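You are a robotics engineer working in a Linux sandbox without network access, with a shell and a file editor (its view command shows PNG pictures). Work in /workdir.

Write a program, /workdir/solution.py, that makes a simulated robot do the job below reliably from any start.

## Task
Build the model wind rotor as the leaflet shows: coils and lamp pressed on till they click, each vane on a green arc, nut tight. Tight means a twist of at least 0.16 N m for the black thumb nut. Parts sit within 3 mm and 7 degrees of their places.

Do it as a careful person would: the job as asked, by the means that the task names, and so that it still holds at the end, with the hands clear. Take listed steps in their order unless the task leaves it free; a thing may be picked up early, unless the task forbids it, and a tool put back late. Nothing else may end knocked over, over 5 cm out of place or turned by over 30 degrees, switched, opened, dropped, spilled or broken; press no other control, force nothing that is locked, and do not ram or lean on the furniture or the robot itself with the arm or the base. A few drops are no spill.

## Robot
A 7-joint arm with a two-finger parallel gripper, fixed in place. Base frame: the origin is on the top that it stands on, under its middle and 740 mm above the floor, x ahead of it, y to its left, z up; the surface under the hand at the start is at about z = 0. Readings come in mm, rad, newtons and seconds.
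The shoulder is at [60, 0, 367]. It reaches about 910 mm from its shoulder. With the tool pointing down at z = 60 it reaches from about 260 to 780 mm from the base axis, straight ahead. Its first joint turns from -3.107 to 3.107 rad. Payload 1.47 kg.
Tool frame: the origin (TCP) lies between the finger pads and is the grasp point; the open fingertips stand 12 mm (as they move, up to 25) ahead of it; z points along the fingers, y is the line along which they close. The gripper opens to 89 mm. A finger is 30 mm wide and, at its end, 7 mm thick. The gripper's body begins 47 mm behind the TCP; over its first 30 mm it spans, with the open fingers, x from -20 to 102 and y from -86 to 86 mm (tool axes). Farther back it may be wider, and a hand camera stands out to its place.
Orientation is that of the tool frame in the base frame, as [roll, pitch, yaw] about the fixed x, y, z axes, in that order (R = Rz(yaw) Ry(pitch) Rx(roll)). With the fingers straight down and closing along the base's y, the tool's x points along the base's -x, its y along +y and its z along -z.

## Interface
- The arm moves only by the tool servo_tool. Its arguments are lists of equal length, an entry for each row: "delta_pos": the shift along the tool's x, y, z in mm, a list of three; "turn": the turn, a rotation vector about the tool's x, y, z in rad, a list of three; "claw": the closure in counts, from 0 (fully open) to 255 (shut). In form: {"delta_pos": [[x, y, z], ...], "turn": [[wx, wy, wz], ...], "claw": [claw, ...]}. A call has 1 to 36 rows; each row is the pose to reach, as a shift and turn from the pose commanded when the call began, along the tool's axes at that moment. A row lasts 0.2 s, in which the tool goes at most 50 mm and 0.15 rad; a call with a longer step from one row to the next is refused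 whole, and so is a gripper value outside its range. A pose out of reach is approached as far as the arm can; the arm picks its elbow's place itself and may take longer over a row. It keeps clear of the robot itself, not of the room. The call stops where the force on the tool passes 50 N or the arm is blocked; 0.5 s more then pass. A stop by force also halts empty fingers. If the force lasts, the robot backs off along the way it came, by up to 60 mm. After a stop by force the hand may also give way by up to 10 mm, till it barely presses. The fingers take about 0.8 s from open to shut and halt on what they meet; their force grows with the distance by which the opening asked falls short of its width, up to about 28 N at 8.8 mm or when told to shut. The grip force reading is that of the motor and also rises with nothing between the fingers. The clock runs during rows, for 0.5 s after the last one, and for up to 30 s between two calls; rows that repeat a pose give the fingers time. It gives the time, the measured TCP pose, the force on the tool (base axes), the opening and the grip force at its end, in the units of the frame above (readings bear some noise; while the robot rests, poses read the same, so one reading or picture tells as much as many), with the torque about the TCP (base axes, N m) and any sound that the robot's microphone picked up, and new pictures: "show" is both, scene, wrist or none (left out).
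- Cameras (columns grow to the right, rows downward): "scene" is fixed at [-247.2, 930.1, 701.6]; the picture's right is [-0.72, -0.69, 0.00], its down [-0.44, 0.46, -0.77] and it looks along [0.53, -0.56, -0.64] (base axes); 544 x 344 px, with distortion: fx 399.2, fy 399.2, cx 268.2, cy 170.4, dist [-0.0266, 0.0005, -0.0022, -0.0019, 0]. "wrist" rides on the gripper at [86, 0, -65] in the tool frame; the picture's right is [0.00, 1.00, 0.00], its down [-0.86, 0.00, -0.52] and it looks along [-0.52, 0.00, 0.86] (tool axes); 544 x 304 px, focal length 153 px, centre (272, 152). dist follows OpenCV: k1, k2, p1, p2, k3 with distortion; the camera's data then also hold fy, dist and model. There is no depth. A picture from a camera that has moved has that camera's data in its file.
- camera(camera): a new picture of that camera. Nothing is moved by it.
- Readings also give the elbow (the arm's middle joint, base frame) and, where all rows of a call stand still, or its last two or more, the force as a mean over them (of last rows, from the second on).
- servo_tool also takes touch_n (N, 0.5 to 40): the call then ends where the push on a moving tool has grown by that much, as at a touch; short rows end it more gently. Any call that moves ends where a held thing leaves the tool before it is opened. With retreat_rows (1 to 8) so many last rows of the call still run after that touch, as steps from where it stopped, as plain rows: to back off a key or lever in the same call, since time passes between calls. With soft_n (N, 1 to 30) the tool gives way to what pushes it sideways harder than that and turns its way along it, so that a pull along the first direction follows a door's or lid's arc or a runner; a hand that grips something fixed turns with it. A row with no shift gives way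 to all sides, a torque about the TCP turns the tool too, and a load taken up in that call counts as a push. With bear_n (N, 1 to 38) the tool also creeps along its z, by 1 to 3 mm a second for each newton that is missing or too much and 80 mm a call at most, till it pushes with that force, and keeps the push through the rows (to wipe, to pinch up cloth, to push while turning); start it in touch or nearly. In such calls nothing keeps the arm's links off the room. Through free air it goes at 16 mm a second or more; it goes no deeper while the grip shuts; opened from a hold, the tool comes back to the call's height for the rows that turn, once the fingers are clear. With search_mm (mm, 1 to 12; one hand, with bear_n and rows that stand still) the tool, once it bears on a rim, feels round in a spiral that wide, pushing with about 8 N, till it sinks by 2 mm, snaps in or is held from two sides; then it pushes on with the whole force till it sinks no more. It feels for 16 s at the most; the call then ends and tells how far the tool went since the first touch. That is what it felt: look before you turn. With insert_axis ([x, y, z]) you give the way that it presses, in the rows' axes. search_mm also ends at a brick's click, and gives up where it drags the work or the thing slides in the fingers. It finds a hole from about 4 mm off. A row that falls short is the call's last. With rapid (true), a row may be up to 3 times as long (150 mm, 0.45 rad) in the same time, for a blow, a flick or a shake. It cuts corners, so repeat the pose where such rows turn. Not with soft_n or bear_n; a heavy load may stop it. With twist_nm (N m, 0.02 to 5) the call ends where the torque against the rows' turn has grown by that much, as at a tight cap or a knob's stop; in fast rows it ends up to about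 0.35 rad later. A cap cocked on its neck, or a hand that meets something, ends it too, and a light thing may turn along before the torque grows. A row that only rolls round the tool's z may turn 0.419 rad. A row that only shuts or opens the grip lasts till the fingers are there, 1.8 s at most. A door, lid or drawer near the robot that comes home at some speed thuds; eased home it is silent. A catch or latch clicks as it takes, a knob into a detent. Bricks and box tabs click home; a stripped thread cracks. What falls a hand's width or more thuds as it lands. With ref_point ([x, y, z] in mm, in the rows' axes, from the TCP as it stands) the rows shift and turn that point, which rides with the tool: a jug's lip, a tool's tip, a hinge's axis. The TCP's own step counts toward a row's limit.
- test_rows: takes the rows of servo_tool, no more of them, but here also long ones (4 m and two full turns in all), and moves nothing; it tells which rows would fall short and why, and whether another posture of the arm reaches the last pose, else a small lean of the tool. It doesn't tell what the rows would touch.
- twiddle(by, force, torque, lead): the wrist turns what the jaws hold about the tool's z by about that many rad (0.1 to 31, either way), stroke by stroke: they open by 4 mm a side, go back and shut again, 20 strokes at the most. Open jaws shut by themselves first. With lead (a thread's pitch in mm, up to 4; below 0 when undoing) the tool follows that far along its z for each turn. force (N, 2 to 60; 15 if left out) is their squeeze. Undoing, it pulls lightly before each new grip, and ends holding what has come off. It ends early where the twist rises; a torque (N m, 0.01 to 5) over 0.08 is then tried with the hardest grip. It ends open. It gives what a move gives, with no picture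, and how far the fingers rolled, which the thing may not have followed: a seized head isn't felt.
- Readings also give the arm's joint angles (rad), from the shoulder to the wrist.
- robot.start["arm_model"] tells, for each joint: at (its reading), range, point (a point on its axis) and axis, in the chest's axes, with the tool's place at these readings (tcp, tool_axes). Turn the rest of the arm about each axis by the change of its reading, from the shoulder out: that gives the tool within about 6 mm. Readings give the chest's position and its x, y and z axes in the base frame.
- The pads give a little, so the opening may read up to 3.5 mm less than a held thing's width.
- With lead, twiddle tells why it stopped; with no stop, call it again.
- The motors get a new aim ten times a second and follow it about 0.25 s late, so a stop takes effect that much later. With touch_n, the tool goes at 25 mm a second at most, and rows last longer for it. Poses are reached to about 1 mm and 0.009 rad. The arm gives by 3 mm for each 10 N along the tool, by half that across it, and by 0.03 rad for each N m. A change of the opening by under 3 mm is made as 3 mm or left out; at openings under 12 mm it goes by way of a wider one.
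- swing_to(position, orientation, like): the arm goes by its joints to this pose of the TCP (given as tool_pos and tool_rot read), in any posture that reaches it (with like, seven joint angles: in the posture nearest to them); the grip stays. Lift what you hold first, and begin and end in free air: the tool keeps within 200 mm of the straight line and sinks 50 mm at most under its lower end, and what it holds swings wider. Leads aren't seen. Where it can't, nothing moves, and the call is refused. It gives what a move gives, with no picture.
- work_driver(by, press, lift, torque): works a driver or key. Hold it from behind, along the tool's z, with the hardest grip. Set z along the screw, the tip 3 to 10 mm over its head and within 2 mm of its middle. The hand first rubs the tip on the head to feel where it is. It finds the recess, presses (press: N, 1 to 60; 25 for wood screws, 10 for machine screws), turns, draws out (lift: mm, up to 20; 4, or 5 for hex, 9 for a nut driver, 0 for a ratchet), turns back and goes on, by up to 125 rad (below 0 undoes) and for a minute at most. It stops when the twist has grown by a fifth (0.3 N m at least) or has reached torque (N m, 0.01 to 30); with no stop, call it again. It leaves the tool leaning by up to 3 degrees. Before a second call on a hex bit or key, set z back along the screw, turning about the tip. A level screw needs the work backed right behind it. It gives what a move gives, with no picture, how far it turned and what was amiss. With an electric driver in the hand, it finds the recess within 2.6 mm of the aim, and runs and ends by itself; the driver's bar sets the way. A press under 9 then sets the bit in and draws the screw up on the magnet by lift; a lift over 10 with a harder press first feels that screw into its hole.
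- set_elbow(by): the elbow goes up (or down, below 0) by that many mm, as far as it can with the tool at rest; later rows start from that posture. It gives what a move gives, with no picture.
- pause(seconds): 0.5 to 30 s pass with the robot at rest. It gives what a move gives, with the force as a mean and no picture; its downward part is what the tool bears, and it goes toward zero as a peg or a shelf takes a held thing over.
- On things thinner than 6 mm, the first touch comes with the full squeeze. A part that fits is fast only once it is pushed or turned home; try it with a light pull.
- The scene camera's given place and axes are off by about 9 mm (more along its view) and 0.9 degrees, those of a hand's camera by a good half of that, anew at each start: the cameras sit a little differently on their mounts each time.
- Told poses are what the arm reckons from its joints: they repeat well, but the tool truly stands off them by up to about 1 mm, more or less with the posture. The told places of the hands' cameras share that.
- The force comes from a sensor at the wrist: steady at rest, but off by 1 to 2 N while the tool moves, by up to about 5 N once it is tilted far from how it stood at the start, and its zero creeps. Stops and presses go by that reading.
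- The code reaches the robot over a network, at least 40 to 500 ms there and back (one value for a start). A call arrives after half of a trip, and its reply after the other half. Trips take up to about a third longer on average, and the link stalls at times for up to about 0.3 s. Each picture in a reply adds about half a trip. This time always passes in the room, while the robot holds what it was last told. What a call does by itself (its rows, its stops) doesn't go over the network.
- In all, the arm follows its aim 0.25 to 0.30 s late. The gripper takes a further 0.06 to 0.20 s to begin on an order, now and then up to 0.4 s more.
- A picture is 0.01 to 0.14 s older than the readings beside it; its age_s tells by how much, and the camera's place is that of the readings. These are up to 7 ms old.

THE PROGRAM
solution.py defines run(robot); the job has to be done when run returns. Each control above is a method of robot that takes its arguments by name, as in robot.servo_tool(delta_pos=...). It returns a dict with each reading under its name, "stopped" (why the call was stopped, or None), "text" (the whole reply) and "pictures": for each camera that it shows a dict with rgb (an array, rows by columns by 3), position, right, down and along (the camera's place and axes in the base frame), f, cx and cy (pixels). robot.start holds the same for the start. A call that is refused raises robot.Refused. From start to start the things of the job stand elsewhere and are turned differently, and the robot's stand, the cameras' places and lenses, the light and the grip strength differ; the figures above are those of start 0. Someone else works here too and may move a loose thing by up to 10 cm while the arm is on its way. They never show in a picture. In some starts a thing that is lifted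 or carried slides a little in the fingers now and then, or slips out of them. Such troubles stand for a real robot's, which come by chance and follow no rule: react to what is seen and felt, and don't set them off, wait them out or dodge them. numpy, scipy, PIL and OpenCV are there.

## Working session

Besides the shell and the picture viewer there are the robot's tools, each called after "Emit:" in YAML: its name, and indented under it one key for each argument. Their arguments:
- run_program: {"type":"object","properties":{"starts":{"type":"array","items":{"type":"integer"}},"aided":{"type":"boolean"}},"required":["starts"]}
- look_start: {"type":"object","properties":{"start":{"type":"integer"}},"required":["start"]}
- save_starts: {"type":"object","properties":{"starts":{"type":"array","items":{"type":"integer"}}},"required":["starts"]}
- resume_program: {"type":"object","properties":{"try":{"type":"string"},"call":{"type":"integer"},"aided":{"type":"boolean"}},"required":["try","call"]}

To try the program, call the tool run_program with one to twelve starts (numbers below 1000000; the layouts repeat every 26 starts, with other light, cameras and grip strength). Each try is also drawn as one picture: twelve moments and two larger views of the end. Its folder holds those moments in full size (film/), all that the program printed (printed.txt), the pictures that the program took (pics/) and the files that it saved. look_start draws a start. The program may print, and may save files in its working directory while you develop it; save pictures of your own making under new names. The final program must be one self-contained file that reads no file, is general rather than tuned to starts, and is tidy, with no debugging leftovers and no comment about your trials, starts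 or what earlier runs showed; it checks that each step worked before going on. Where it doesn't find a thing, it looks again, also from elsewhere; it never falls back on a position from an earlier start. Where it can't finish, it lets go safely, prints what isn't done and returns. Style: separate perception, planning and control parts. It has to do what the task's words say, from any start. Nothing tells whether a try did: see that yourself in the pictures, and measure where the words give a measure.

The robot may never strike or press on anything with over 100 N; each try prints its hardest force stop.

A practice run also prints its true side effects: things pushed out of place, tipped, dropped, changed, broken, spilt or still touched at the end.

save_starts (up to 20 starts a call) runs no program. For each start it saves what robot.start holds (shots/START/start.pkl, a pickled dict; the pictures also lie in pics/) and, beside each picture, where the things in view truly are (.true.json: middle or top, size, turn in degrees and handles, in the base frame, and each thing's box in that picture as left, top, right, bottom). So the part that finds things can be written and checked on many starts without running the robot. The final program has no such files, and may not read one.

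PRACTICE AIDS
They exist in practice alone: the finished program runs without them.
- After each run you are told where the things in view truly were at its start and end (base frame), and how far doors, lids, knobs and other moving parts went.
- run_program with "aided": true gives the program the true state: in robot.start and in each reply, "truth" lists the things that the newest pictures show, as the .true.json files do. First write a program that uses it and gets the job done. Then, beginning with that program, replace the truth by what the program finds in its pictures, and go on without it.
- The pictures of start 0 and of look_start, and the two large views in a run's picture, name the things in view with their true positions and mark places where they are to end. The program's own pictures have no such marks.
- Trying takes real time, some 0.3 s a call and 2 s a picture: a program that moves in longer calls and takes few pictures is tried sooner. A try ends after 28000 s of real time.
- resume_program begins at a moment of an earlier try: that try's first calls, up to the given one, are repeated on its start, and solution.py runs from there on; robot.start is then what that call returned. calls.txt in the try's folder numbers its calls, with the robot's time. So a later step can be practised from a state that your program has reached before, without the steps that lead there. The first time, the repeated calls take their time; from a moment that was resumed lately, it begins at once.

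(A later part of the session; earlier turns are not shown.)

```bash
cd /workdir && cat src/c_search.py
```

```text
# ======================================================================================
# Perception: finding things in a chart of the table
# ======================================================================================

def band(inner, outer, x0=0.0):
    return lambda x, y: (np.hypot(x - x0, y) >= inner) & (np.hypot(x - x0, y) < outer)


def patch(half_x, y0, y1):
    return lambda x, y: (abs(x) < half_x) & (y > y0) & (y < y1)


def border(half_x, half_y, inner, outer):
    return lambda x, y: abs(np.maximum(abs(x) - half_x, abs(y) - half_y) - (inner + outer) / 2) < (outer - inner) / 2


class Pattern:
    """How a thing looks from above at height z: regions that have a tone and regions that lack one."""

    def __init__(self, z, size, period, has, lacks):
        self.z, self.size, self.has, self.lacks = z, size, has, lacks
        self.cell = 2 if size < 35 else 4 if size < 100 else 8
        self.yaws = np.arange(0, period, min(0.4, 1.5 * self.cell / size)) if period else [0.0]

    def kernel(self, region, yaw):
        count = math.ceil(self.size / self.cell) * 2 + 1
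        x, y = np.meshgrid(*[(shares(3 * count) - 0.5) * count * self.cell] * 2)
        inside = region(x * math.cos(yaw) + y * math.sin(yaw), y * math.cos(yaw) - x * math.sin(yaw))
        return (inside.reshape(count, 3, count, 3).sum((1, 3)) / inside.sum()).astype(np.float32)


class Chart:
    """The tones of the table from above, merged from several views, in cells of 2 mm."""

    def __init__(self, views, low, high, screens=()):
        self.views, self.screens, self.layers = views, screens, {}
        self.low = np.array(low[:2], float)
        self.counts = np.ceil((np.array(high[:2]) - self.low) / 8).astype(int) * 4

    def grid(self, z, cell):
        x, y = (self.low[k] + (np.arange(self.counts[k] * 2 // cell) + 0.5) * cell for k in (0, 1))
        return np.stack(np.broadcast_arrays(x[None], y[:, None], z), -1)

    def layer(self, z):
        if z not in self.layers:
            coarse, fine = self.grid(z, 8), self.grid(z, 2)
            total, weights = np.zeros(fine.shape[:2] + (len(TONES),), np.float32), np.full(fine.shape[:2], 1e-9)
            for view in self.views:
                steep = unit(view.eye - coarse)[..., 2]
                seen = steep > 0.4
                seen[seen] = view.shows(coarse[seen], self.screens)
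                weight = cv2.resize(ndimage.binary_erosion(seen, border_value=1) * steep ** (6 if z < 40 else 1), None, fx=4, fy=4)
                used = weight > 0
                uv = view.project(fine[used])
                total[used] += np.hstack([sample(some, uv) for some in np.dsplit(view.tones, 3)]) * weight[used, None]
                weights += weight
            self.layers[z] = (total / weights[..., None]).clip(0, 1).astype(np.float32)
        return self.layers[z]

    def find(self, pattern, count, known=()):
        """The likeliest places of the pattern outside the known things, as (score, flat pose)."""
        grid, maps, found = self.grid(0, pattern.cell), {}, []
        free = np.ones(grid.shape[:2], np.uint8)
        for thing in known:
            corners = (thing.points[:, :2] - self.low) / pattern.cell
            cv2.fillConvexPoly(free, cv2.convexHull(corners.astype(np.int32)), 0)
        for tone, _ in pattern.has + pattern.lacks:
            layer = self.layer(pattern.z)[..., TONES.index(tone)]
            maps[tone] = cv2.resize(layer, free.shape[::-1], interpolation=cv2.INTER_AREA) * free
        kernels = [[(tone, pattern.kernel(region, yaw)) for tone, region in pattern.has + pattern.lacks]
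                   for yaw in pattern.yaws]
        for turn in range(count):
            if turn == 0 or pattern.cell > 2:
                means = np.array([[cv2.filter2D(maps[tone], -1, kernel, borderType=cv2.BORDER_CONSTANT)
                                   for tone, kernel in row] for row in kernels])
                scores = means[:, :len(pattern.has)].prod(1) * (1 - means[:, len(pattern.has):]).prod(1)
            scores *= free
            k, row, column = np.unravel_index(scores.argmax(), scores.shape)
            found.append((scores.max(), flat_pose(grid[row, column], pattern.yaws[k])))
            local = carry(inverse(found[-1][1]), grid)
            free[norm(local) < 18] = 0
            tone, region = pattern.has[0]
            maps[tone][ndimage.binary_dilation(region(local[..., 0], local[..., 1]), iterations=2)] *= 0.3
        return [(score, pose) for score, pose in found if score > 0.04]


def board_pattern(bare):
    return Pattern(12, 235, math.pi, [("wood", border(135, 155, -18, -2))] + [("wood", border(135, 155, -bare, -2))] * 2,
                   [("wood", border(135, 155, 2, 18))] * 2)


def round_pattern(z, inner, outer, *tones):
    around = band(outer + 3, outer * 1.2 + 7)
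    return Pattern(z, outer * 1.2 + 7, 0, [(tone, band(inner, outer - 1)) for tone in tones] + [("ground", around)],
                   [(tones[0], around)])


def lying_vane(z, half_length):
    return Pattern(z, 62, math.pi, [("green", patch(half_length, -19, 19))] * 2, [("green", border(43, 21, 4, 12))])


LYING_LAMP = Pattern(21, 26, 2 * math.pi, [("yellow", band(0, 8, 7)), ("white", band(0, 8, -9))],
                     [("yellow", band(20, 26)), ("white", band(20, 26))])
LYING_VANE = lying_vane(21, 42)
DARK_RING, YELLOW_RING = round_pattern(21, 0, 13.5, "dark", "spot"), round_pattern(21, 0, 11, "yellow")
PATTERNS = {GREEN_PLATE: round_pattern(12, 0, 72, "green"), WHITE_PLATE: round_pattern(12, 20, 72, "white"),
            DISC: Pattern(12, 70, 0, [("dark", band(0, 26)), ("dark", band(45, 52)), ("ground", band(55, 68))], [("ground", band(0, 50))]),
            BASE: Pattern(21, 150, math.pi, [("slate", border(100, 75, -30, -2)), ("ground", border(100, 75, 3, 18))], []),
            COLLAR: round_pattern(12, 4, 11, "red"),
            TUBE: Pattern(75, 18, 0, [("spot", band(0, 8)), ("ground", band(11, 17))], [("ground", band(0, 7)), ("spot", band(11, 17))]),
            COIL: DARK_RING, NUT: DARK_RING, BEARING: YELLOW_RING, LAMP: YELLOW_RING,
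            VANE_BOARD: board_pattern(135), DISC_BOARD: board_pattern(18)}
LYING_PATTERNS = {VANE: LYING_VANE, LAMP: LYING_LAMP}

# Turns about a shape's own axis that a pattern cannot tell apart.
QUARTER = np.arange(0, 90, 15) * DEG
LOOKALIKE_TURNS = {BASE: (0, math.pi), VANE_BOARD: (0, math.pi), VANE: np.arange(8) * math.pi / 4,
                   GREEN_PLATE: QUARTER, WHITE_PLATE: QUARTER, DISC: QUARTER}

# The share of a part in some tone at which it is ruled out, and at which it is fully believed.
TINTS = {VANE: ("green", 0.02, 0.09), GREEN_PLATE: ("green", 0.2, 0.5), COLLAR: ("red", 0.1, 0.4), NUT: ("dark", 0.1, 0.4),
         LAMP: ("yellow", 0.1, 0.3), BEARING: ("yellow", 0.1, 0.3), COIL: ("green", 0.25, 0.1), TUBE: ("green", 0.9, 0.6)}
LYING_VANE_TINT = "green", 0.5, 0.97


def best_views(thing, views, screens, count=3):
    points = carry(thing.pose, thing.shape.points[::1 + len(thing.shape.points) // 30])
    points = points[points[:, 2] < points[:, 2].min() + 100]
    worth = [view.shows(points, screens).mean() ** 2 / norm(view.eye - points.mean(0)) ** 2 for view in views]
    return [views[k] for k in np.argsort(worth)[::-1][:count] if worth[k] >= 0.25 * max(worth)]


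def credit(thing, views, others=()):
    """How well the views bear the thing's edges and its colour out, from 0 to 1."""
    score = np.mean([agreement(thing, view, others) for view in views])
    if thing.shape in TINTS:
        tone, none, full = LYING_VANE_TINT if thing.shape is VANE and not thing.upright else TINTS[thing.shape]
        points = carry(thing.pose, thing.shape.core)
        found = [sample(view.tones[..., TONES.index(tone)], view.project(points[view.shows(points, others)])) for view in views]
        score *= ramp(np.concatenate(found + [[0]]).clip(0, 1).mean(), none, full)
    return score


def face_base(base, views):
    """Turns the base round if the lamp's pin and its label show at the opposite corner."""
    corner = np.array([(x, y, BASE_TOP) for x in range(34, 88) for y in range(-69, -48)])
    base.pose = max((base.pose @ turn for turn in turns(2)),
                    key=lambda pose: np.median([sample(view.rgb, view.project(carry(pose, corner))).std(0).sum() for view in views]))


def settle(shape, poses, views, give, others=(), reach=4):
    """Fits the shape from each of the poses and their lookalikes, and returns the best (credit, thing)."""
    trials = [Thing(shape, turned(pose, pose[:3, 2] * turn, carry(pose, shape.middle)))
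              for pose in poses for turn in LOOKALIKE_TURNS.get(shape, [0])]
    for thing in trials:
        fit([thing], views, give, np.geomspace(reach, 2, 4), others)
    best = max(trials, key=lambda thing: credit(thing, views, others))
    fit([best], views, give, (2, 1.5), others)
    return credit(best, views, others), best


def close_fit(shape, thing, views, others):
    """The (credit, thing) that close views show at a thing's place; one that stands is level unless they show otherwise."""
    foot = thing.points[:, 2].min()
    if thing.upright:
        level = turned(thing.pose, np.cross(thing.pose[:3, 2], EZ) * np.sign(thing.pose[2, 2]), thing.middle)
        foot = Thing(shape, level).points[:, 2].min()
        floors = (0, BOARD_TOP) if foot < BOARD_TOP + 3 and shape is not VANE else [foot]
        trials = [(settle(shape, [shifted(level, EZ * (z - foot))], views, FLAT, others, 8), z) for z in floors]
        (score, seen), _ = max(trials, key=lambda trial: trial[0][0] - 0.02 * abs(trial[1] - foot))
    else:
        score, seen = settle(shape, [thing.pose], views, FREE, others, 8)
    if thing.upright or score < 0.5:
        poses = [seen.pose]
        if shape.radius < 16 and score < 0.5:
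            under = at_height(seen.middle, foot)
            poses += [shifted(turn @ lying_poses(shape)[0], under) for turn in turns(12)] + [make_pose(under)]
        loose_score, loose = settle(shape, poses, views, FREE, others, 8)
        if loose_score > score + 0.15 and loose.points[:, 2].min() > -6:
            return loose_score, loose
    return score, seen


def held_pose(held, view, others):
    """The pose of a held part, which may have slid downward and, if it is big, tipped between the pads."""
    def trial(slide, tip):
        start = turned(shifted(held.pose, -EZ * slide), closing * tip * DEG, carry(view.tool, EZ * 18))
        seen = Thing(shape, start)
        fit([seen], [view], [0.5, 0.3, 3, 0.002, 0.002, 0.002], (2, 1.5, 1.5), others, frame=frame)
        return agreement(seen, view, others) - 0.07 * (bool(slide) + bool(tip)) - 0.004 * (slide + abs(tip)), start

    shape, closing = held.shape, view.tool[:3, 1]
    frame = axes_from(held.middle - view.eye, closing)
    trials = [trial(slide, tip) for slide in range(0, 13, 2) for tip in ((0, 4, -4, 8, -8) if shape.size > 30 else [0])]
    score, pose = max(trials, key=lambda found: found[0])
    seen = Thing(shape, pose if score > 0.3 else held.pose)
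    if shape in SLABS:
        fit([seen], [view], [2, 2, 2, 0.03, 0.03, 0.03], (3, 2, 1.5), others)
    DBG.note(load=inverse(view.tool) @ seen.pose, shape=held.shape.name)  #DBG
    off = inverse(held.pose) @ seen.pose; DBG.say('load', [int(100 * t) for t in (trials[0][0], score, 0, 0)], carry(off, held.shape.middle) - held.shape.middle, rotvec(off) / DEG, DBG.error(seen))  #DBG
    return seen.pose


def search(chart, scene, shapes, lying=False):
    """Finds things of these shapes, which share a pattern, as far as they are there."""
    pattern = (LYING_PATTERNS if lying else PATTERNS)[shapes[0]]
    boards = scene.all(VANE_BOARD, DISC_BOARD)
    known = [thing for thing in scene.things if thing.shape not in (TABLE, BACKDROP) and thing not in boards]
    spare = 0 if pattern is LYING_VANE else {2: 7, 4: 2, 8: 1}[pattern.cell]
    table = []
    for likeness, spot in chart.find(pattern, len(shapes) + spare, boards if shapes[0] in (VANE_BOARD, DISC_BOARD) else known):
        if pattern.cell < 8:
            spot = shifted(spot, EZ * scene.floor(place_of(spot)))
            likeness /= 1 + (min([apart(board.middle, place_of(spot)) for board in boards] or [0]) / 380) ** 6
        row = {}
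        for shape in set(shapes):
            pose = spot @ lying_poses(shape)[0] if lying else spot
            views = best_views(Thing(shape, pose), chart.views, chart.screens)
            score, thing = settle(shape, [pose], views, FREE if lying else FLAT, chart.screens)
            row[shape] = score * likeness ** 0.5, thing
        table.append([row[shape] for shape in shapes])
    scores = np.array([[score for score, _ in row] for row in table]).reshape(-1, len(shapes))
    chosen = [table[i][j] for i, j in zip(*linear_sum_assignment(scores, maximize=True))]
    DBG.found = sorted(scores.max(1), reverse=True)  #DBG
    return [thing for score, thing in chosen if score > 0.1]


def scan(views, scene, shape, goal):
    """The likeliest poses of a part by its outline alone: on its way into the goal, or at rest anywhere in sight."""
    def best(pose, shifts):
        thing = Thing(shape, pose)
        near = sorted(views, key=lambda view: norm(view.project(thing.middle) - view.centre * [1, 0.7]))[:2]
        scores = np.mean([view.match(thing, shifts, [scene.stand]) for view in near], 0)
        return scores.max(), Thing(shape, shifted(pose, shifts[scores.argmax()]))

    rests = [] if shape is VANE else [np.eye(4)]
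    if shape.radius < 16:
        count = 48 if shape is TUBE else 16
        rests += [turn @ lying_poses(shape)[0] for turn in turns(count)[:count if shape is LAMP else count // 2]]
    hits = [best(goal.anchor.pose @ seat, np.outer(np.arange(0, goal.rise + 2, 2), EZ)) for seat in goal.seats[:8]]
    cells = np.array([(x, y, 0) for x in range(-24, 25, 2) for y in range(-24, 25, 2)])
    for x, y in itertools.product(*(range(low, high, 50) for low, high in zip(*WORKSPACE))):
        if any(apart(view.eye, (x, y)) < 0.9 * view.eye[2] for view in views):
            shifts = cells + np.outer(scene.floor(cells + (x, y, 0)), EZ)
            hits += [best(shifted(rest, (x, y, 0)), shifts) for rest in rests]
    hits = (thing for _, thing in sorted(hits, key=lambda hit: -hit[0]) if not scene.is_taken(thing))
    return [settle(shape, [thing.pose], best_views(thing, views, [scene.stand]), FLAT, scene.screens(thing), 3)[1]
            for thing in itertools.islice(hits, 12)]


def strays(views, scene):
    """The likeliest poses of a vane that lies on other things or leans on them."""
    screens = scene.all(STAND, LEAFLET, VANE, GREEN_PLATE)
    chart, found = Chart(views, *WORKSPACE, screens), []
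    for z in 20, 38, 55, 72:
        for _, spot in chart.find(lying_vane(z, 36), 1):
            poses = [shifted(spot, EZ * (z - 5)) @ spin(EY * (slope + math.pi / 2)) @ make_pose(-VANE.middle) for slope in (0, 0.45, -0.45)]
            found.append(settle(VANE, poses, best_views(Thing(VANE, poses[0]), views, screens), FREE, screens, 6)[1])
    return found


def candidates(views, scene, shape, goal):
    """Where a part that is missing may be, the likeliest first."""
    chart, found = Chart(views, *WORKSPACE, scene.all(STAND, LEAFLET)), scan(views, scene, shape, goal)
    for lying, patterns in enumerate((PATTERNS, LYING_PATTERNS)):
        found += search(chart, scene, [shape], lying) if shape in patterns else []
    found += strays(views, scene) if shape is VANE else []
    scores = {thing: credit(thing, best_views(thing, views, chart.screens), scene.screens(thing))
              for thing in found if not scene.is_taken(thing)}
    found = [thing for thing in sorted(scores, key=scores.get, reverse=True) if scores[thing] > 0.2]
    DBG.say('candidates', [(np.round(t.middle), t.upright, round(scores[t], 2)) for t in found[:5]])  #DBG
    return [thing for k, thing in enumerate(found) if all(norm(thing.middle - other.middle) > 12 for other in found[:k])]


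def find_leaflet(views, scene):
    """Finds the leaflet, which stands behind the gap between the boards and parallel to them."""
    boards = scene.all(VANE_BOARD, DISC_BOARD)
    gap = np.mean([place_of(board.pose) for board in boards], 0)
    bench = flat_pose(gap, yaw_of(boards[0].pose) + math.pi * ((gap - SHOULDER) @ boards[0].pose[:3, 1] < 0))
    poses = [bench @ make_pose((x, y, 0)) for x in range(-100, 101, 20) for y in range(150, 231, 10)]
    views = best_views(Thing(LEAFLET, poses[len(poses) // 2]), views, [scene.stand])
    return settle(LEAFLET, poses, views, FLAT * [1, 1, 1, 1, 1, 0.02], [scene.stand])[1]


def take_white(views, screens):
    """Sets the camera's white by the white plate, which is the brightest big disc on a darker ground."""
    grid = Chart(views, *WORKSPACE).grid(12, 8)
    colours = np.zeros(grid.shape)
    nearest = np.full(grid.shape[:2], math.inf)
    for view in views:
        closer = (apart(grid, view.eye) < nearest) & view.shows(grid.reshape(-1, 3), screens).reshape(nearest.shape)
        colours[closer], nearest[closer] = sample(view.rgb, view.project(grid[closer])), apart(grid[closer], view.eye)
    pattern, light = Pattern(12, 100, 0, [], []), colours.min(-1)
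    inside, around = (pattern.kernel(region, 0) > 0 for region in (band(24, 66), band(78, 94)))
    score = ndimage.percentile_filter(light, 25, footprint=inside) - ndimage.percentile_filter(light, 75, footprint=around)
    plate = apart(grid, grid[np.unravel_index(score.argmax(), score.shape)]) < 62
    views[0].camera.white = np.median(colours[plate], 0)


def calibrate(plate, far, close, screens):
    """Finds how the camera sits on the hand from views of a plate, and tells whether they all agree."""
    camera, trials = far[0].camera, []
    rough = camera.error
    for shift in SIDESTEPS[:9]:
        camera.error, seen = rough + np.append(0.2 * shift @ camera.mount[:3, :3], np.zeros(3)), Thing(plate.shape, plate.pose)
        fit([seen], far, FLAT, (6, 4, 2), screens)
        fit([seen], far + close, FLAT, (10, 8, 6, 4, 3, 2, 1.5), screens, calibrate=True)
        trials.append(([agreement(seen, view, screens) for view in close], camera.error, seen.pose))
    scores, camera.error, plate.pose = max(trials, key=lambda trial: min(trial[0]))
    camera.clarity = np.clip(camera.clarity * np.mean(scores) / 0.78, 0.7, 1.05)
    DBG.say('calibrated', camera.error[:3], camera.error[3:] / DEG, np.array(scores) * 100, [int(100 * min(t[0])) for t in trials])  #DBG
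    return min(scores) > 0.75 * max(scores) > 0.3


def take_stock(views, scene, wanted):
    """Adds to the scene what it lacks of the wanted shapes, as far as the views show it."""
    chart = None
    for shapes, lying in SEARCH_ORDER:
        lacking = [shape for shape in shapes for _ in range(wanted.count(shape) - len(scene.all(shape)))]
        if lacking:
            if chart is None or chart.screens != scene.all(STAND, LEAFLET):
                chart = Chart(views, *WORKSPACE, scene.all(STAND, LEAFLET))
            scene.things += search(chart, scene, lacking, lying)
            DBG.stock.append((shapes[0].name[:3], [int(100 * x) for x in DBG.found]))  #DBG


WORKSPACE = (-400, -850), (950, 850)
SEARCH_ORDER = [((VANE_BOARD,), False), ((DISC_BOARD,), False), ((BASE,), False),
                ((GREEN_PLATE,), False), ((WHITE_PLATE,), False), ((DISC,), False),
                ((VANE,), True), ((LAMP,), True), ((LAMP, BEARING), False), ((COIL, NUT), False),
                ((COLLAR,), False), ((TUBE,), False)]
```

```bash
cd /workdir && cat src/d_planning.py src/d_qgrips.py
```

```text
# ======================================================================================
# Planning: the arm's postures, free room and routes
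# ======================================================================================

SHOULDER = np.array([60.0, 0.0, 367.0])
UPPER_ARM, FOREARM, WRIST = np.array([[52.5, 0, 293], [-77.5, 0, 342.5], [-76, 0, 247]])
LOWEST_JOINTS = np.array([-2.9, -1.5, -1, 0.62, -1.5, -1.55, -2.97])
HIGHEST_JOINTS = np.array([2.9, 1.9, 1, 3.155, 1.5, 2.95, 2.97])
ARM_RADIUS, CEILING, ROUTE_MARGIN = 50.0, 310.0, 20.0
FOREARM_BALLS = np.concatenate([[(0, 30, 0), (0, -30, 0)], np.linspace((-77.5, 0, 70), FOREARM, 8)])
HOUSING_BALLS = np.array([(0, -48, 0), (0, -45, -40), (0, -25, -90)])
WRIST_BALLS = np.array([(-76, 0, -25), (-76, 0, 10), (-38, 0, 0)])
SLABS = {VANE_BOARD: BOARD_TOP, DISC_BOARD: BOARD_TOP, BASE: BASE_TOP, DISC: 8.6, WHITE_PLATE: PLATE, GREEN_PLATE: PLATE}
SIDESTEPS = [np.zeros(3)] + [heading(k * math.pi / 4) * length for length in (35, 70) for k in range(8)]


def arm_chain(joints):
    """The middles of balls that fill the arm from its elbow on, and the tool's pose, at these joint angles."""
    turns = [rotation(axis * angle) for axis, angle in zip((EZ, EY, EZ, EY, EZ, EY, EZ), joints)]
    upper = turns[0] @ turns[1] @ turns[2]
    fore = upper @ turns[3]
    last = fore @ turns[4] @ turns[5]
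    elbow = SHOULDER + upper @ UPPER_ARM
    wrist = elbow + fore @ FOREARM
    balls = [elbow + FOREARM_BALLS @ fore.T, wrist + HOUSING_BALLS @ (fore @ turns[4]).T, wrist + WRIST_BALLS @ last.T]
    return np.concatenate(balls), make_pose(wrist + last @ WRIST, last @ turns[6] * [-1, -1, 1])


def posture(pose):
    """The joint angles, elbow up and wrist unflipped, that give the tool this pose; else None."""
    x, y, z, tcp = pose[:3].T
    roll = np.linspace(-math.pi, math.pi, 121)
    offset = np.outer(np.cos(roll), x) - np.outer(np.sin(roll), y)
    wrist = tcp - WRIST[2] * z + WRIST[0] * offset - SHOULDER
    upper, fore, span = norm(UPPER_ARM), norm(FOREARM), norm(wrist)
    swing, slope = np.arctan2(wrist[:, 1], wrist[:, 0]), np.arccos(wrist[:, 2] / span)
    at_shoulder = np.arccos(((upper ** 2 + span ** 2 - fore ** 2) / (2 * upper * span)).clip(-1, 1))
    at_wrist = np.arccos(((fore ** 2 + span ** 2 - upper ** 2) / (2 * fore * span)).clip(-1, 1))
    lift = slope - at_shoulder - math.atan2(UPPER_ARM[0], UPPER_ARM[2])
    pitch = slope + at_wrist - math.atan2(FOREARM[0], FOREARM[2])
    along = heading(swing) * np.sin(pitch)[:, None] + np.outer(np.cos(pitch), EZ)
    side, hinge = heading(swing + math.pi / 2), np.cross(offset, z)
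    twist = np.arctan2((hinge * np.cross(along, side)).sum(1), (hinge * side).sum(1))
    bend = np.arctan2((offset * along).sum(1), along @ z)
    joints = np.column_stack([swing, lift, 0 * roll, pitch - lift, twist, bend, roll])
    misfit = (along * hinge).sum(1)
    roots = np.flatnonzero(misfit[:-1] * misfit[1:] <= 0)
    if not len(roots):
        return None
    k = roots[np.abs(twist[roots]).argmin()]
    found = joints[k] + (joints[k + 1] - joints[k]) * misfit[k] / (misfit[k] - misfit[k + 1] + 1e-15)
    return found if np.all((found > LOWEST_JOINTS) & (found < HIGHEST_JOINTS)) and norm(wrist[k, :2]) > 110 else None


def tool_down(position, side, lean=0.0):
    """The tool pointing down with its camera toward the heading side, and leaning that way."""
    return flat_pose(position, side) @ spin(EY * lean) @ spin(EX * math.pi)


def high_posture(joints, radius):
    """A posture with the tool high up and pointing down, and the first and the last joint as in these."""
    raised = posture(tool_down(at_height(SHOULDER + EX * radius, CEILING), 0))
    return np.concatenate([joints[:1], raised[1:6], joints[6:]])


def strain(joints):
    """How awkward a posture is: 0 at ease, about 1 near a limit."""
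    return (joints[4] / 1.3) ** 4 + (joints[6] / 2.9) ** 8 + max(0, 1.1 - joints[3]) + max(0, joints[3] - 2.95) * 4 + max(0, 0.35 - abs(joints[5])) * 3


class Scene:
    """What is known to stand on the table, and the tool's poses at which something went wrong."""

    def __init__(self):
        self.table, self.stand = Thing(TABLE, np.eye(4)), Thing(STAND, np.eye(4))
        self.things, self.mishaps = [self.table, self.stand], []

    def all(self, *shapes):
        return [thing for thing in self.things if thing.shape in shapes]

    def loose(self, *shapes):
        return [thing for thing in self.all(*shapes) if not thing.carrier]

    def built(self, *shapes):
        return [thing for thing in self.all(*shapes) if thing.carrier]

    def screens(self, thing):
        """The things that may hide this one."""
        return [other for other in self.things if other is not thing and other.shape not in (TABLE, BACKDROP, VANE_BOARD, DISC_BOARD)
                and apart(other.middle, thing.middle) < other.shape.size + thing.shape.size + 80]

    def shift(self, thing, motion):
        """Moves a thing and all that is built on it."""
        thing.pose = motion @ thing.pose
        for rider in self.things:
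            if rider.carrier is thing:
                self.shift(rider, motion)

    def drag(self, board, shift):
        """Moves a board and all that lies on it."""
        for thing in self.loose(*GRIPS):
            if thing.gap(board, 3) < 3:
                thing.pose, thing.views = shifted(thing.pose, shift), []
        board.pose = shifted(board.pose, shift)

    def floor(self, points):
        """The height of the topmost flat face under each point."""
        heights = np.zeros(np.shape(points)[:-1])
        for slab in self.all(*SLABS):
            inside = slab.shape.solids[0].distance(carry(inverse(slab.pose), points) * [1, 1, 0] + EZ) < 0
            heights = np.maximum(heights, inside * (slab.pose[2, 3] + SLABS[slab.shape]))
        return heights

    def is_taken(self, thing):
        """Whether something known fills the place where this part is thought to be."""
        return (thing.points[:, 2].min() < -7 or any(thing.gap(other, 1) < -3 for other in self.all(BACKDROP))
                or any(thing.gap(other, 1) < -3 - 3 * (other.shape in SLABS) or norm(thing.middle - other.middle) < 8
                       for other in self.screens(thing) if other.shape is not BASE))

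    def rest(self, thing):
        """Raises a thing that was seen to reach into what it lies on."""
        if not thing.level and not (thing.shape is VANE and thing.upright):
            depth = -min(thing.gap(floor, 0.1) for floor in self.all(TABLE, VANE_BOARD, DISC_BOARD))
            thing.pose = shifted(thing.pose, EZ * depth)

    def covers(self, thing):
        """Whether another loose thing lies on this one."""
        lifted = [Thing(thing.shape, shifted(thing.pose, EZ * height)) for height in (6, 12, 18)]
        return any(other.middle[2] > thing.middle[2] and min(body.gap(other, 1) for body in lifted) < -0.8
                   for other in self.screens(thing) if not other.upright)

    def room(self, body, limit, ignore=()):
        for thing in self.things:
            if limit > 0 and thing not in ignore:
                limit = body.gap(thing, limit)
        return limit

    def clearance(self, pose, opening, load=None, limit=30.0, ignore=()):
        """The free room round the hand, the arm and a load, which is a thing posed in the tool's frame."""
        joints = posture(pose)
        if joints is None:
            return -math.inf
        limit = self.room(Thing(hand_shape(round(opening)), pose), limit, ignore)
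        if load:
            limit = self.room(Thing(load.shape, pose @ load.pose), limit, ignore)
        balls = arm_chain(joints)[0]
        for thing in self.things:
            if thing.pose[2, 3] + thing.shape.height > 100:
                room = thing.shape.distance(carry(inverse(thing.pose), balls), 90) - ARM_RADIUS
                limit = min(limit, 4 * room + 10 if thing.shape is BACKDROP else room)  # the backdrop has its own margin
        return limit

    def is_free(self, poses, opening, load, margin, ignore=()):
        return all(self.clearance(pose, opening, load, margin, ignore) >= margin for pose in poses)

    def exits(self, pose, opening, load=None):
        """Ways into free room as (corner, end): straight up or, failing that, first aside."""
        margin = np.clip(self.clearance(pose, opening, load) - 1, 0.1, 5)
        for aside in SIDESTEPS:
            ends = [shifted(pose, aside)]
            if not self.is_free(steps(pose, ends[0], 18, 1), opening, load, margin):
                continue
            while ends[-1][2, 3] < CEILING - 5:
                above = shifted(ends[-1], EZ * min(45, CEILING - ends[-1][2, 3]))
                if not self.is_free(steps(ends[-1], above, 23, 1), opening, load, margin):
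                    break
                ends.append(above)
            found = [(ends[0], end) for end in ends if self.is_free([end], opening, load, ROUTE_MARGIN)]
            if found:
                return found
        return []

    def route(self, start, goal, opening, load=None):
        """The lowest free way as (way out, legs by the joints, way in), or None."""
        def leg(first, last):
            joints = np.linspace(first, last, 2 + int(norm((last - first) * [1.5, 1.5, 1, 1, 1, 1, 0.6]) / 0.11))
            return [arm_chain(angles)[1] for angles in joints[1:]]

        pairs = sorted(itertools.product(self.exits(start, opening, load), self.exits(goal, opening, load)),
                       key=lambda pair: sum(end[2, 3] ** 2 for _, end in pair))
        for stops, radius in [((), 0)] + list(itertools.product(([0.5], [0, 1]), (380, 300, 460))):
            for way_out, way_in in pairs:
                first, last = posture(way_out[1]), posture(way_in[1])
                postures = [first] + [high_posture(first + (last - first) * share, radius) for share in stops] + [last]
                legs = [leg(*ends) for ends in zip(postures, postures[1:])]
                legs[-1][-1] = way_in[1]
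                if self.is_free(sum(legs, []), opening, load, ROUTE_MARGIN):
                    return way_out, legs, way_in
        return None

    def is_open(self, pose, opening, load=None):
        """Whether a way leads from the pose to high above the table."""
        return self.route(pose, arm_chain(high_posture(posture(pose), 300))[1], opening, load) is not None


# ======================================================================================
# Planning: grips, places and viewpoints
# ======================================================================================

PLAY = 10  # how much wider than a part the fingers open


class Grip:
    """The tool's pose in an upright part's frame, given by how far out and up a corner of the fingertips lies."""

    def __init__(self, width, lean, out, up, corner=15, side=0, cost=0.0, roll=0, aside=0):
        axes = tool_down((0, 0, 0), side * DEG, lean * DEG)
        self.pose = shifted(axes, heading(side * DEG) * out + EY * aside + EZ * up - carry(axes, (corner, 0, finger_tip(width))))
        self.pose, self.width, self.cost = self.pose @ spin(EZ * roll * DEG), width, cost


class Grasp:
    """A way to take a thing: a grip, from which the tool may be skewed as far as the shutting fingers put right."""

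    def __init__(self, thing, grip, pose, skew):
        self.thing, self.grip, self.cost = thing, grip, grip.cost + 4 * abs(skew) + abs((pose @ grip.pose)[2, 1])
        self.opening = grip.width / math.cos(skew) + 30 * abs(math.tan(skew)) + PLAY
        self.hold = inverse(thing.pose) @ turned(pose @ grip.pose, EZ * skew, carry(pose @ grip.pose, EZ * 20))

    @property
    def pose(self):
        return self.thing.pose @ self.hold

    def above(self, distance):
        """The pose from which the open fingers come down on both sides of the thing."""
        return shifted(self.pose, unit(EZ - self.pose[:3, 1] * self.pose[2, 1]) * distance)


def chord_grips(leans, ups, rolls=(0, 12, -12, 25, -25)):
    """Grips on a vane's two posts, also with the pads turned about its length."""
    return [Grip(2 * (POST * math.cos(turn * DEG) + POST_RADIUS), lean, -depth - POST * abs(math.sin(turn * DEG)), up, -15, side + turn,
                 abs(lean - leans[0][0]) / 40 + 1.5 / depth + abs(up - ups[0]) / 60 + (turn / 20) ** 2, roll)
            for lean, roll in leans for depth in (8, 3, 1.3) for up in ups for side in (90, -90) for turn in rolls]


CHORD_GRIPS = chord_grips([(45, 0), (32, 0), (56, 0), (54, 180)], (22, 33, 10))
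TOP_GRIPS = [Grip(20, lean, -9 * math.tan(lean * DEG), VANE_END - 18, 0, side, abs(abs(lean) - 12) / 60,
                  aside=(VANE_APEX - POST_RADIUS) / 2) for lean in (12, -12, 0, 20, -20) for side in (0, 180)]
GRIPS = {LAMP: [Grip(21, 0, 15, 4), Grip(21, 18, 15, 1, cost=0.1)]
         + [Grip(21, lean, out + less, -3, cost=abs(lean - 35) / 60 + less / 6 + 0.2, roll=roll)
            for lean, out, roll in ((35, 16, 0), (45, 13, 0), (55, 9, 0), (54, 9, 180)) for less in (0, 2, 4)],
         COIL: [Grip(26, 20, 12, 2), Grip(26, 33, 14, 2, cost=0.2)],
         BEARING: [Grip(22, 33, 14, 5)], DISC: [Grip(22, 33, 15, 10.5)], WHITE_PLATE: [Grip(32, 33, 15, 7.5)],
         TUBE: [Grip(18, 33, 16, 40), Grip(18, 45, 14, 40, cost=0.4)], VANE: TOP_GRIPS,
         GREEN_PLATE: [Grip(28, lean, 15, 8, side=side, cost=lean / 30) for lean in (0, 10) for side in range(0, 90, 15)],
         COLLAR: [Grip(22, 0, 15, 2), Grip(22, 10, 13, 1.5, cost=0.3)], NUT: [Grip(30, 0, 15, 3)]}
PRESSING = [Grip(0, 0, 15, 0), Grip(0, 20, 0, 0, cost=0.2), Grip(0, 33, 0, 0, cost=0.5)]
LEANS = list(itertools.product((0, 20, 35, 50), (0, 180)))


@functools.lru_cache(maxsize=None)
def standing_grips(shape):
    """Grips with which a part can be stood on a free place, however it stands or lies now."""
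    if shape is VANE:
        return CHORD_GRIPS
    usual = GRIPS[shape][0]
    up = carry(usual.pose, (15, 0, finger_tip(usual.width)))[2]
    grips = [Grip(usual.width, lean, min(15, 0.5 * (shape.height - up) / math.tan(lean * DEG + 0.01)), up, cost=lean / 60, roll=roll)
             for lean, roll in LEANS]
    for lean, roll in itertools.product((35, 45, 55), (0, 180)) if shape.radius < 16 else ():
        out = 30 * math.cos(lean * DEG) + 1.5 - shape.radius
        up = min(8, shape.height / 2 - 1) - out * math.tan(lean * DEG)
        grips.append(Grip(usual.width, lean, out, up, cost=1 + abs(lean - 45) / 40, roll=roll))
    return grips


@functools.lru_cache(maxsize=None)
def laying_grips(shape):
    """Grips with which a part that lies can be laid on a free place."""
    if shape is VANE:
        leans = [(90, 0), (90, 180), (72, 0), (72, 180), (40, 180)]
        return CHORD_GRIPS + chord_grips(leans, (15, 40, 60), (0, 12, -12, 25, -25, 38, -38))
    across = [Grip(GRIPS[shape][0].width, 90 - lean, -depth, shape.height / 2 + up - lean / 5, -15, 0, lean / 60 + 2 / depth, roll)
              for lean, roll in LEANS for depth in (shape.radius - 2.5, 3) for up in (15, 6)]
    lengthwise = [Grip(shape.height, 90, -depth, shape.height / 2, 0, 0, 0.3 + abs(aside) / 20 + 0.5 / depth, roll, aside)
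                  for roll in (90, -90) for aside in (0, 6, -6, 10, -10) for depth in (shape.radius - 3, 0.5)]
    return across + lengthwise


def alike(thing):
    """The poses at which a thing looks and fits as it does at its own."""
    if thing.shape is VANE:
        return [thing.pose, thing.pose @ spin(EY * math.pi)]
    if thing.shape in SLABS:
        return [thing.pose @ turn for turn in turns(4)]
    poses = [thing.pose]
    if thing.shape is not LAMP:
        poses.append(thing.pose @ make_pose(EZ * thing.shape.height, rotation(EX * math.pi)))
    if thing.upright:
        return [pose @ turn for pose in poses for turn in turns(24) if pose[2, 2] > 0]
    return [make_pose(place_of(pose), axes_from(pose[:3, 2], EZ)) @ spin(EZ * roll * DEG)
            for pose in poses for roll in (0, 14, -14, 28, -28)]


def effort(scene, poses, opening, ignore=()):
    """How tight and awkward these poses are for the hand and the arm; infinite where they won't do."""
    total = 0.0
    for pose in poses:
        room = scene.clearance(pose, opening, None, 20, ignore)
        if room < 0.3:
            return math.inf
        total += 3 / (room + 1) - 3 / 21 + strain(posture(pose))
    return total / len(poses) + sum(max(np.divide(difference(poses[0], mishap), (170, 0.45))) < 1 for mishap in scene.mishaps)


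def best_first(options, effort_of):
    """Yields the items of (cost, item) pairs by cost plus effort, and works an effort out only when it matters."""
    heap = sorted((cost, k, False, item) for k, (cost, item) in enumerate(options))
    while heap and heap[0][0] < math.inf:
        cost, k, whole, item = heapq.heappop(heap)
        if whole:
            yield item
        else:
            heapq.heappush(heap, (cost + effort_of(item), k, True, item))


class Goal:
    """Seats on an anchor, how high above them a part first meets a pin or a hole, and how high it is let go."""

    def __init__(self, anchor, seats, rise, drop=0.0):
        self.anchor, self.seats, self.rise, self.drop = anchor, seats, rise, drop

    def seat_of(self, thing):
        """The pose of the seat on which the thing has come down, if any."""
        for pose in (self.anchor.pose @ seat for seat in self.seats):
            off = thing.middle - carry(pose, thing.shape.middle)
            if thing.upright and norm(off[:2]) < 3.5 and -6 < off[2] < 3 + self.drop / 3:
                return pose
        return None

    def ranked(self, scene, load, opening):
        """Yields (effort, seat) for the seats that the load can be brought to, the best first."""
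        def total(k):
            efforts[k] = effort(scene, column(ends[k], heights), opening)
            return efforts[k]

        heights, efforts = np.linspace(self.drop, self.rise + 10, 3 + int(self.rise / 30)), {}
        ends = [self.anchor.pose @ seat @ inverse(load.pose) for seat in self.seats]
        postures = [posture(shifted(end, EZ * self.drop)) for end in ends]
        for k in best_first([(strain(joints), k) for k, joints in enumerate(postures) if joints is not None], total):
            if scene.is_open(shifted(ends[k], EZ * heights[-1]), opening, load):
                yield efforts[k], self.seats[k]


def all_grasps(thing, grips, most_skew):
    return [Grasp(thing, grip, pose, skew * DEG) for pose in alike(thing) for grip in grips
            if (pose @ grip.pose)[2, 2] < -0.3 for skew in ([0] if thing.upright else range(-most_skew, most_skew + 1, 13))]


def taking_effort(scene, grasp):
    taking = effort(scene, [grasp.above(distance) for distance in (0.7, 8, 25, 50)], grasp.opening, [grasp.thing])
    shuts = taking < math.inf and scene.is_free([grasp.above(0.7)], grasp.grip.width, None, 0.3, [grasp.thing])
    return taking if shuts else math.inf


def grasps(scene, things, grips, goal, most_skew):
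    """Yields the grasps with which one of the things can be brought to the goal, the best first."""
    @functools.lru_cache(maxsize=None)
    def placing(grip):
        load = Thing(things[0].shape, inverse(grip.pose))
        return next(goal.ranked(scene, load, grip.width + PLAY), [math.inf])[0]

    def total(grasp):
        taking = taking_effort(scene, grasp)
        return taking + placing(grasp.grip) if taking < math.inf else taking

    options = [(grasp.cost, grasp) for thing in things if not scene.covers(thing) for grasp in all_grasps(thing, grips, most_skew)]
    return (grasp for grasp in itertools.islice(best_first(options, total), 30) if scene.is_open(grasp.above(45), grasp.opening))


def stopover(scene, shape, anchor, seats, grips, rise, drop):
    """A goal made of those seats that are free and from which one of the grips takes the part again."""
    def serves(thing):
        return (scene.room(thing, 5, scene.all(TABLE, VANE_BOARD, DISC_BOARD)) >= 5
                and any(taking_effort(scene, grasp) < 2.5 for grasp in all_grasps(thing, grips, 0)))

    return Goal(anchor, [seat for seat in seats if serves(Thing(shape, anchor.pose @ seat))], rise, drop)


def free_spots(scene, near):
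    """The three handiest flat places with room round them, among the things on the table."""
    grid = np.array([(x, y, 0.0) for x, y in itertools.product(*(range(low, high, 15) for low, high in zip(*WORKSPACE)))])
    known = Delaunay(np.concatenate([thing.points[:, :2] for thing in scene.all(STAND, VANE_BOARD, DISC_BOARD)]))
    grid = grid[known.find_simplex(grid[:, :2]) >= 0]
    grid[:, 2] = scene.floor(grid)
    bother = apart(grid, near) / 400 + ((apart(grid, SHOULDER) - 430) / 120) ** 2 + 100 * (grid[:, 2] > BOARD_TOP + 1)
    for thing in scene.things[1:]:
        is_board = thing.shape in (VANE_BOARD, DISC_BOARD)
        room = np.min([solid.distance(carry(inverse(thing.pose), grid)) for solid in thing.shape.solids[is_board:]], 0)
        bother += (min(130, 45 + thing.top[2] * (not is_board)) / room.clip(1)) ** 4
    spots = []
    for _ in range(3):
        spots.append(make_pose(grid[bother.argmin()]))
        bother[apart(grid, place_of(spots[-1])) < 60] = math.inf
    return spots


def detours(scene, things):
    """Yields (things, grips, goal, most skew) for bringing one of the things to where it stands, or lies, better."""
    shape, spots = things[0].shape, free_spots(scene, things[0].middle)
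    if shape is VANE:
        holders = [make_pose(holder + EZ * VANE_END) @ turn for holder in HOLDERS for turn in turns(2)]
        stand = stopover(scene, shape, scene.all(VANE_BOARD)[0], holders, TOP_GRIPS, PIN_LENGTH, 0)
    else:
        stand = stopover(scene, shape, scene.table, [spot @ turn for spot in spots for turn in turns(12)], GRIPS[shape], 9, 9)
    yield things, standing_grips(shape), stand, 13
    lying = [thing for thing in things if not thing.upright]
    if lying:
        seats = [spot @ turn @ pose for spot in spots for turn in turns(8) for pose in lying_poses(shape)]
        handy = sorted(standing_grips(shape), key=lambda grip: grip.cost)[:20]
        yield lying, laying_grips(shape), stopover(scene, shape, scene.table, seats, handy, 6, 6), 39


def viewpoints(point, height, offset, joints):
    """Yields tool poses that high above the point and that far beside it, the handiest first."""
    def bother(pose):
        angles = posture(pose)
        return math.inf if angles is None else strain(angles) + 0.3 * abs(angles[6] - joints[6])

    outward, options = azimuth(point - SHOULDER), []
    for side, lean in itertools.product(outward + np.arange(-150, 151, 30) * DEG, np.array([0, 15, 30, 45, -20, -35]) * DEG):
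        pose = tool_down(point + EZ * height - heading(side) * offset, side)
        options.append((3 * abs(lean), turned(pose, heading(outward - math.pi / 2) * lean, point)))
    return best_first(options, bother)
```

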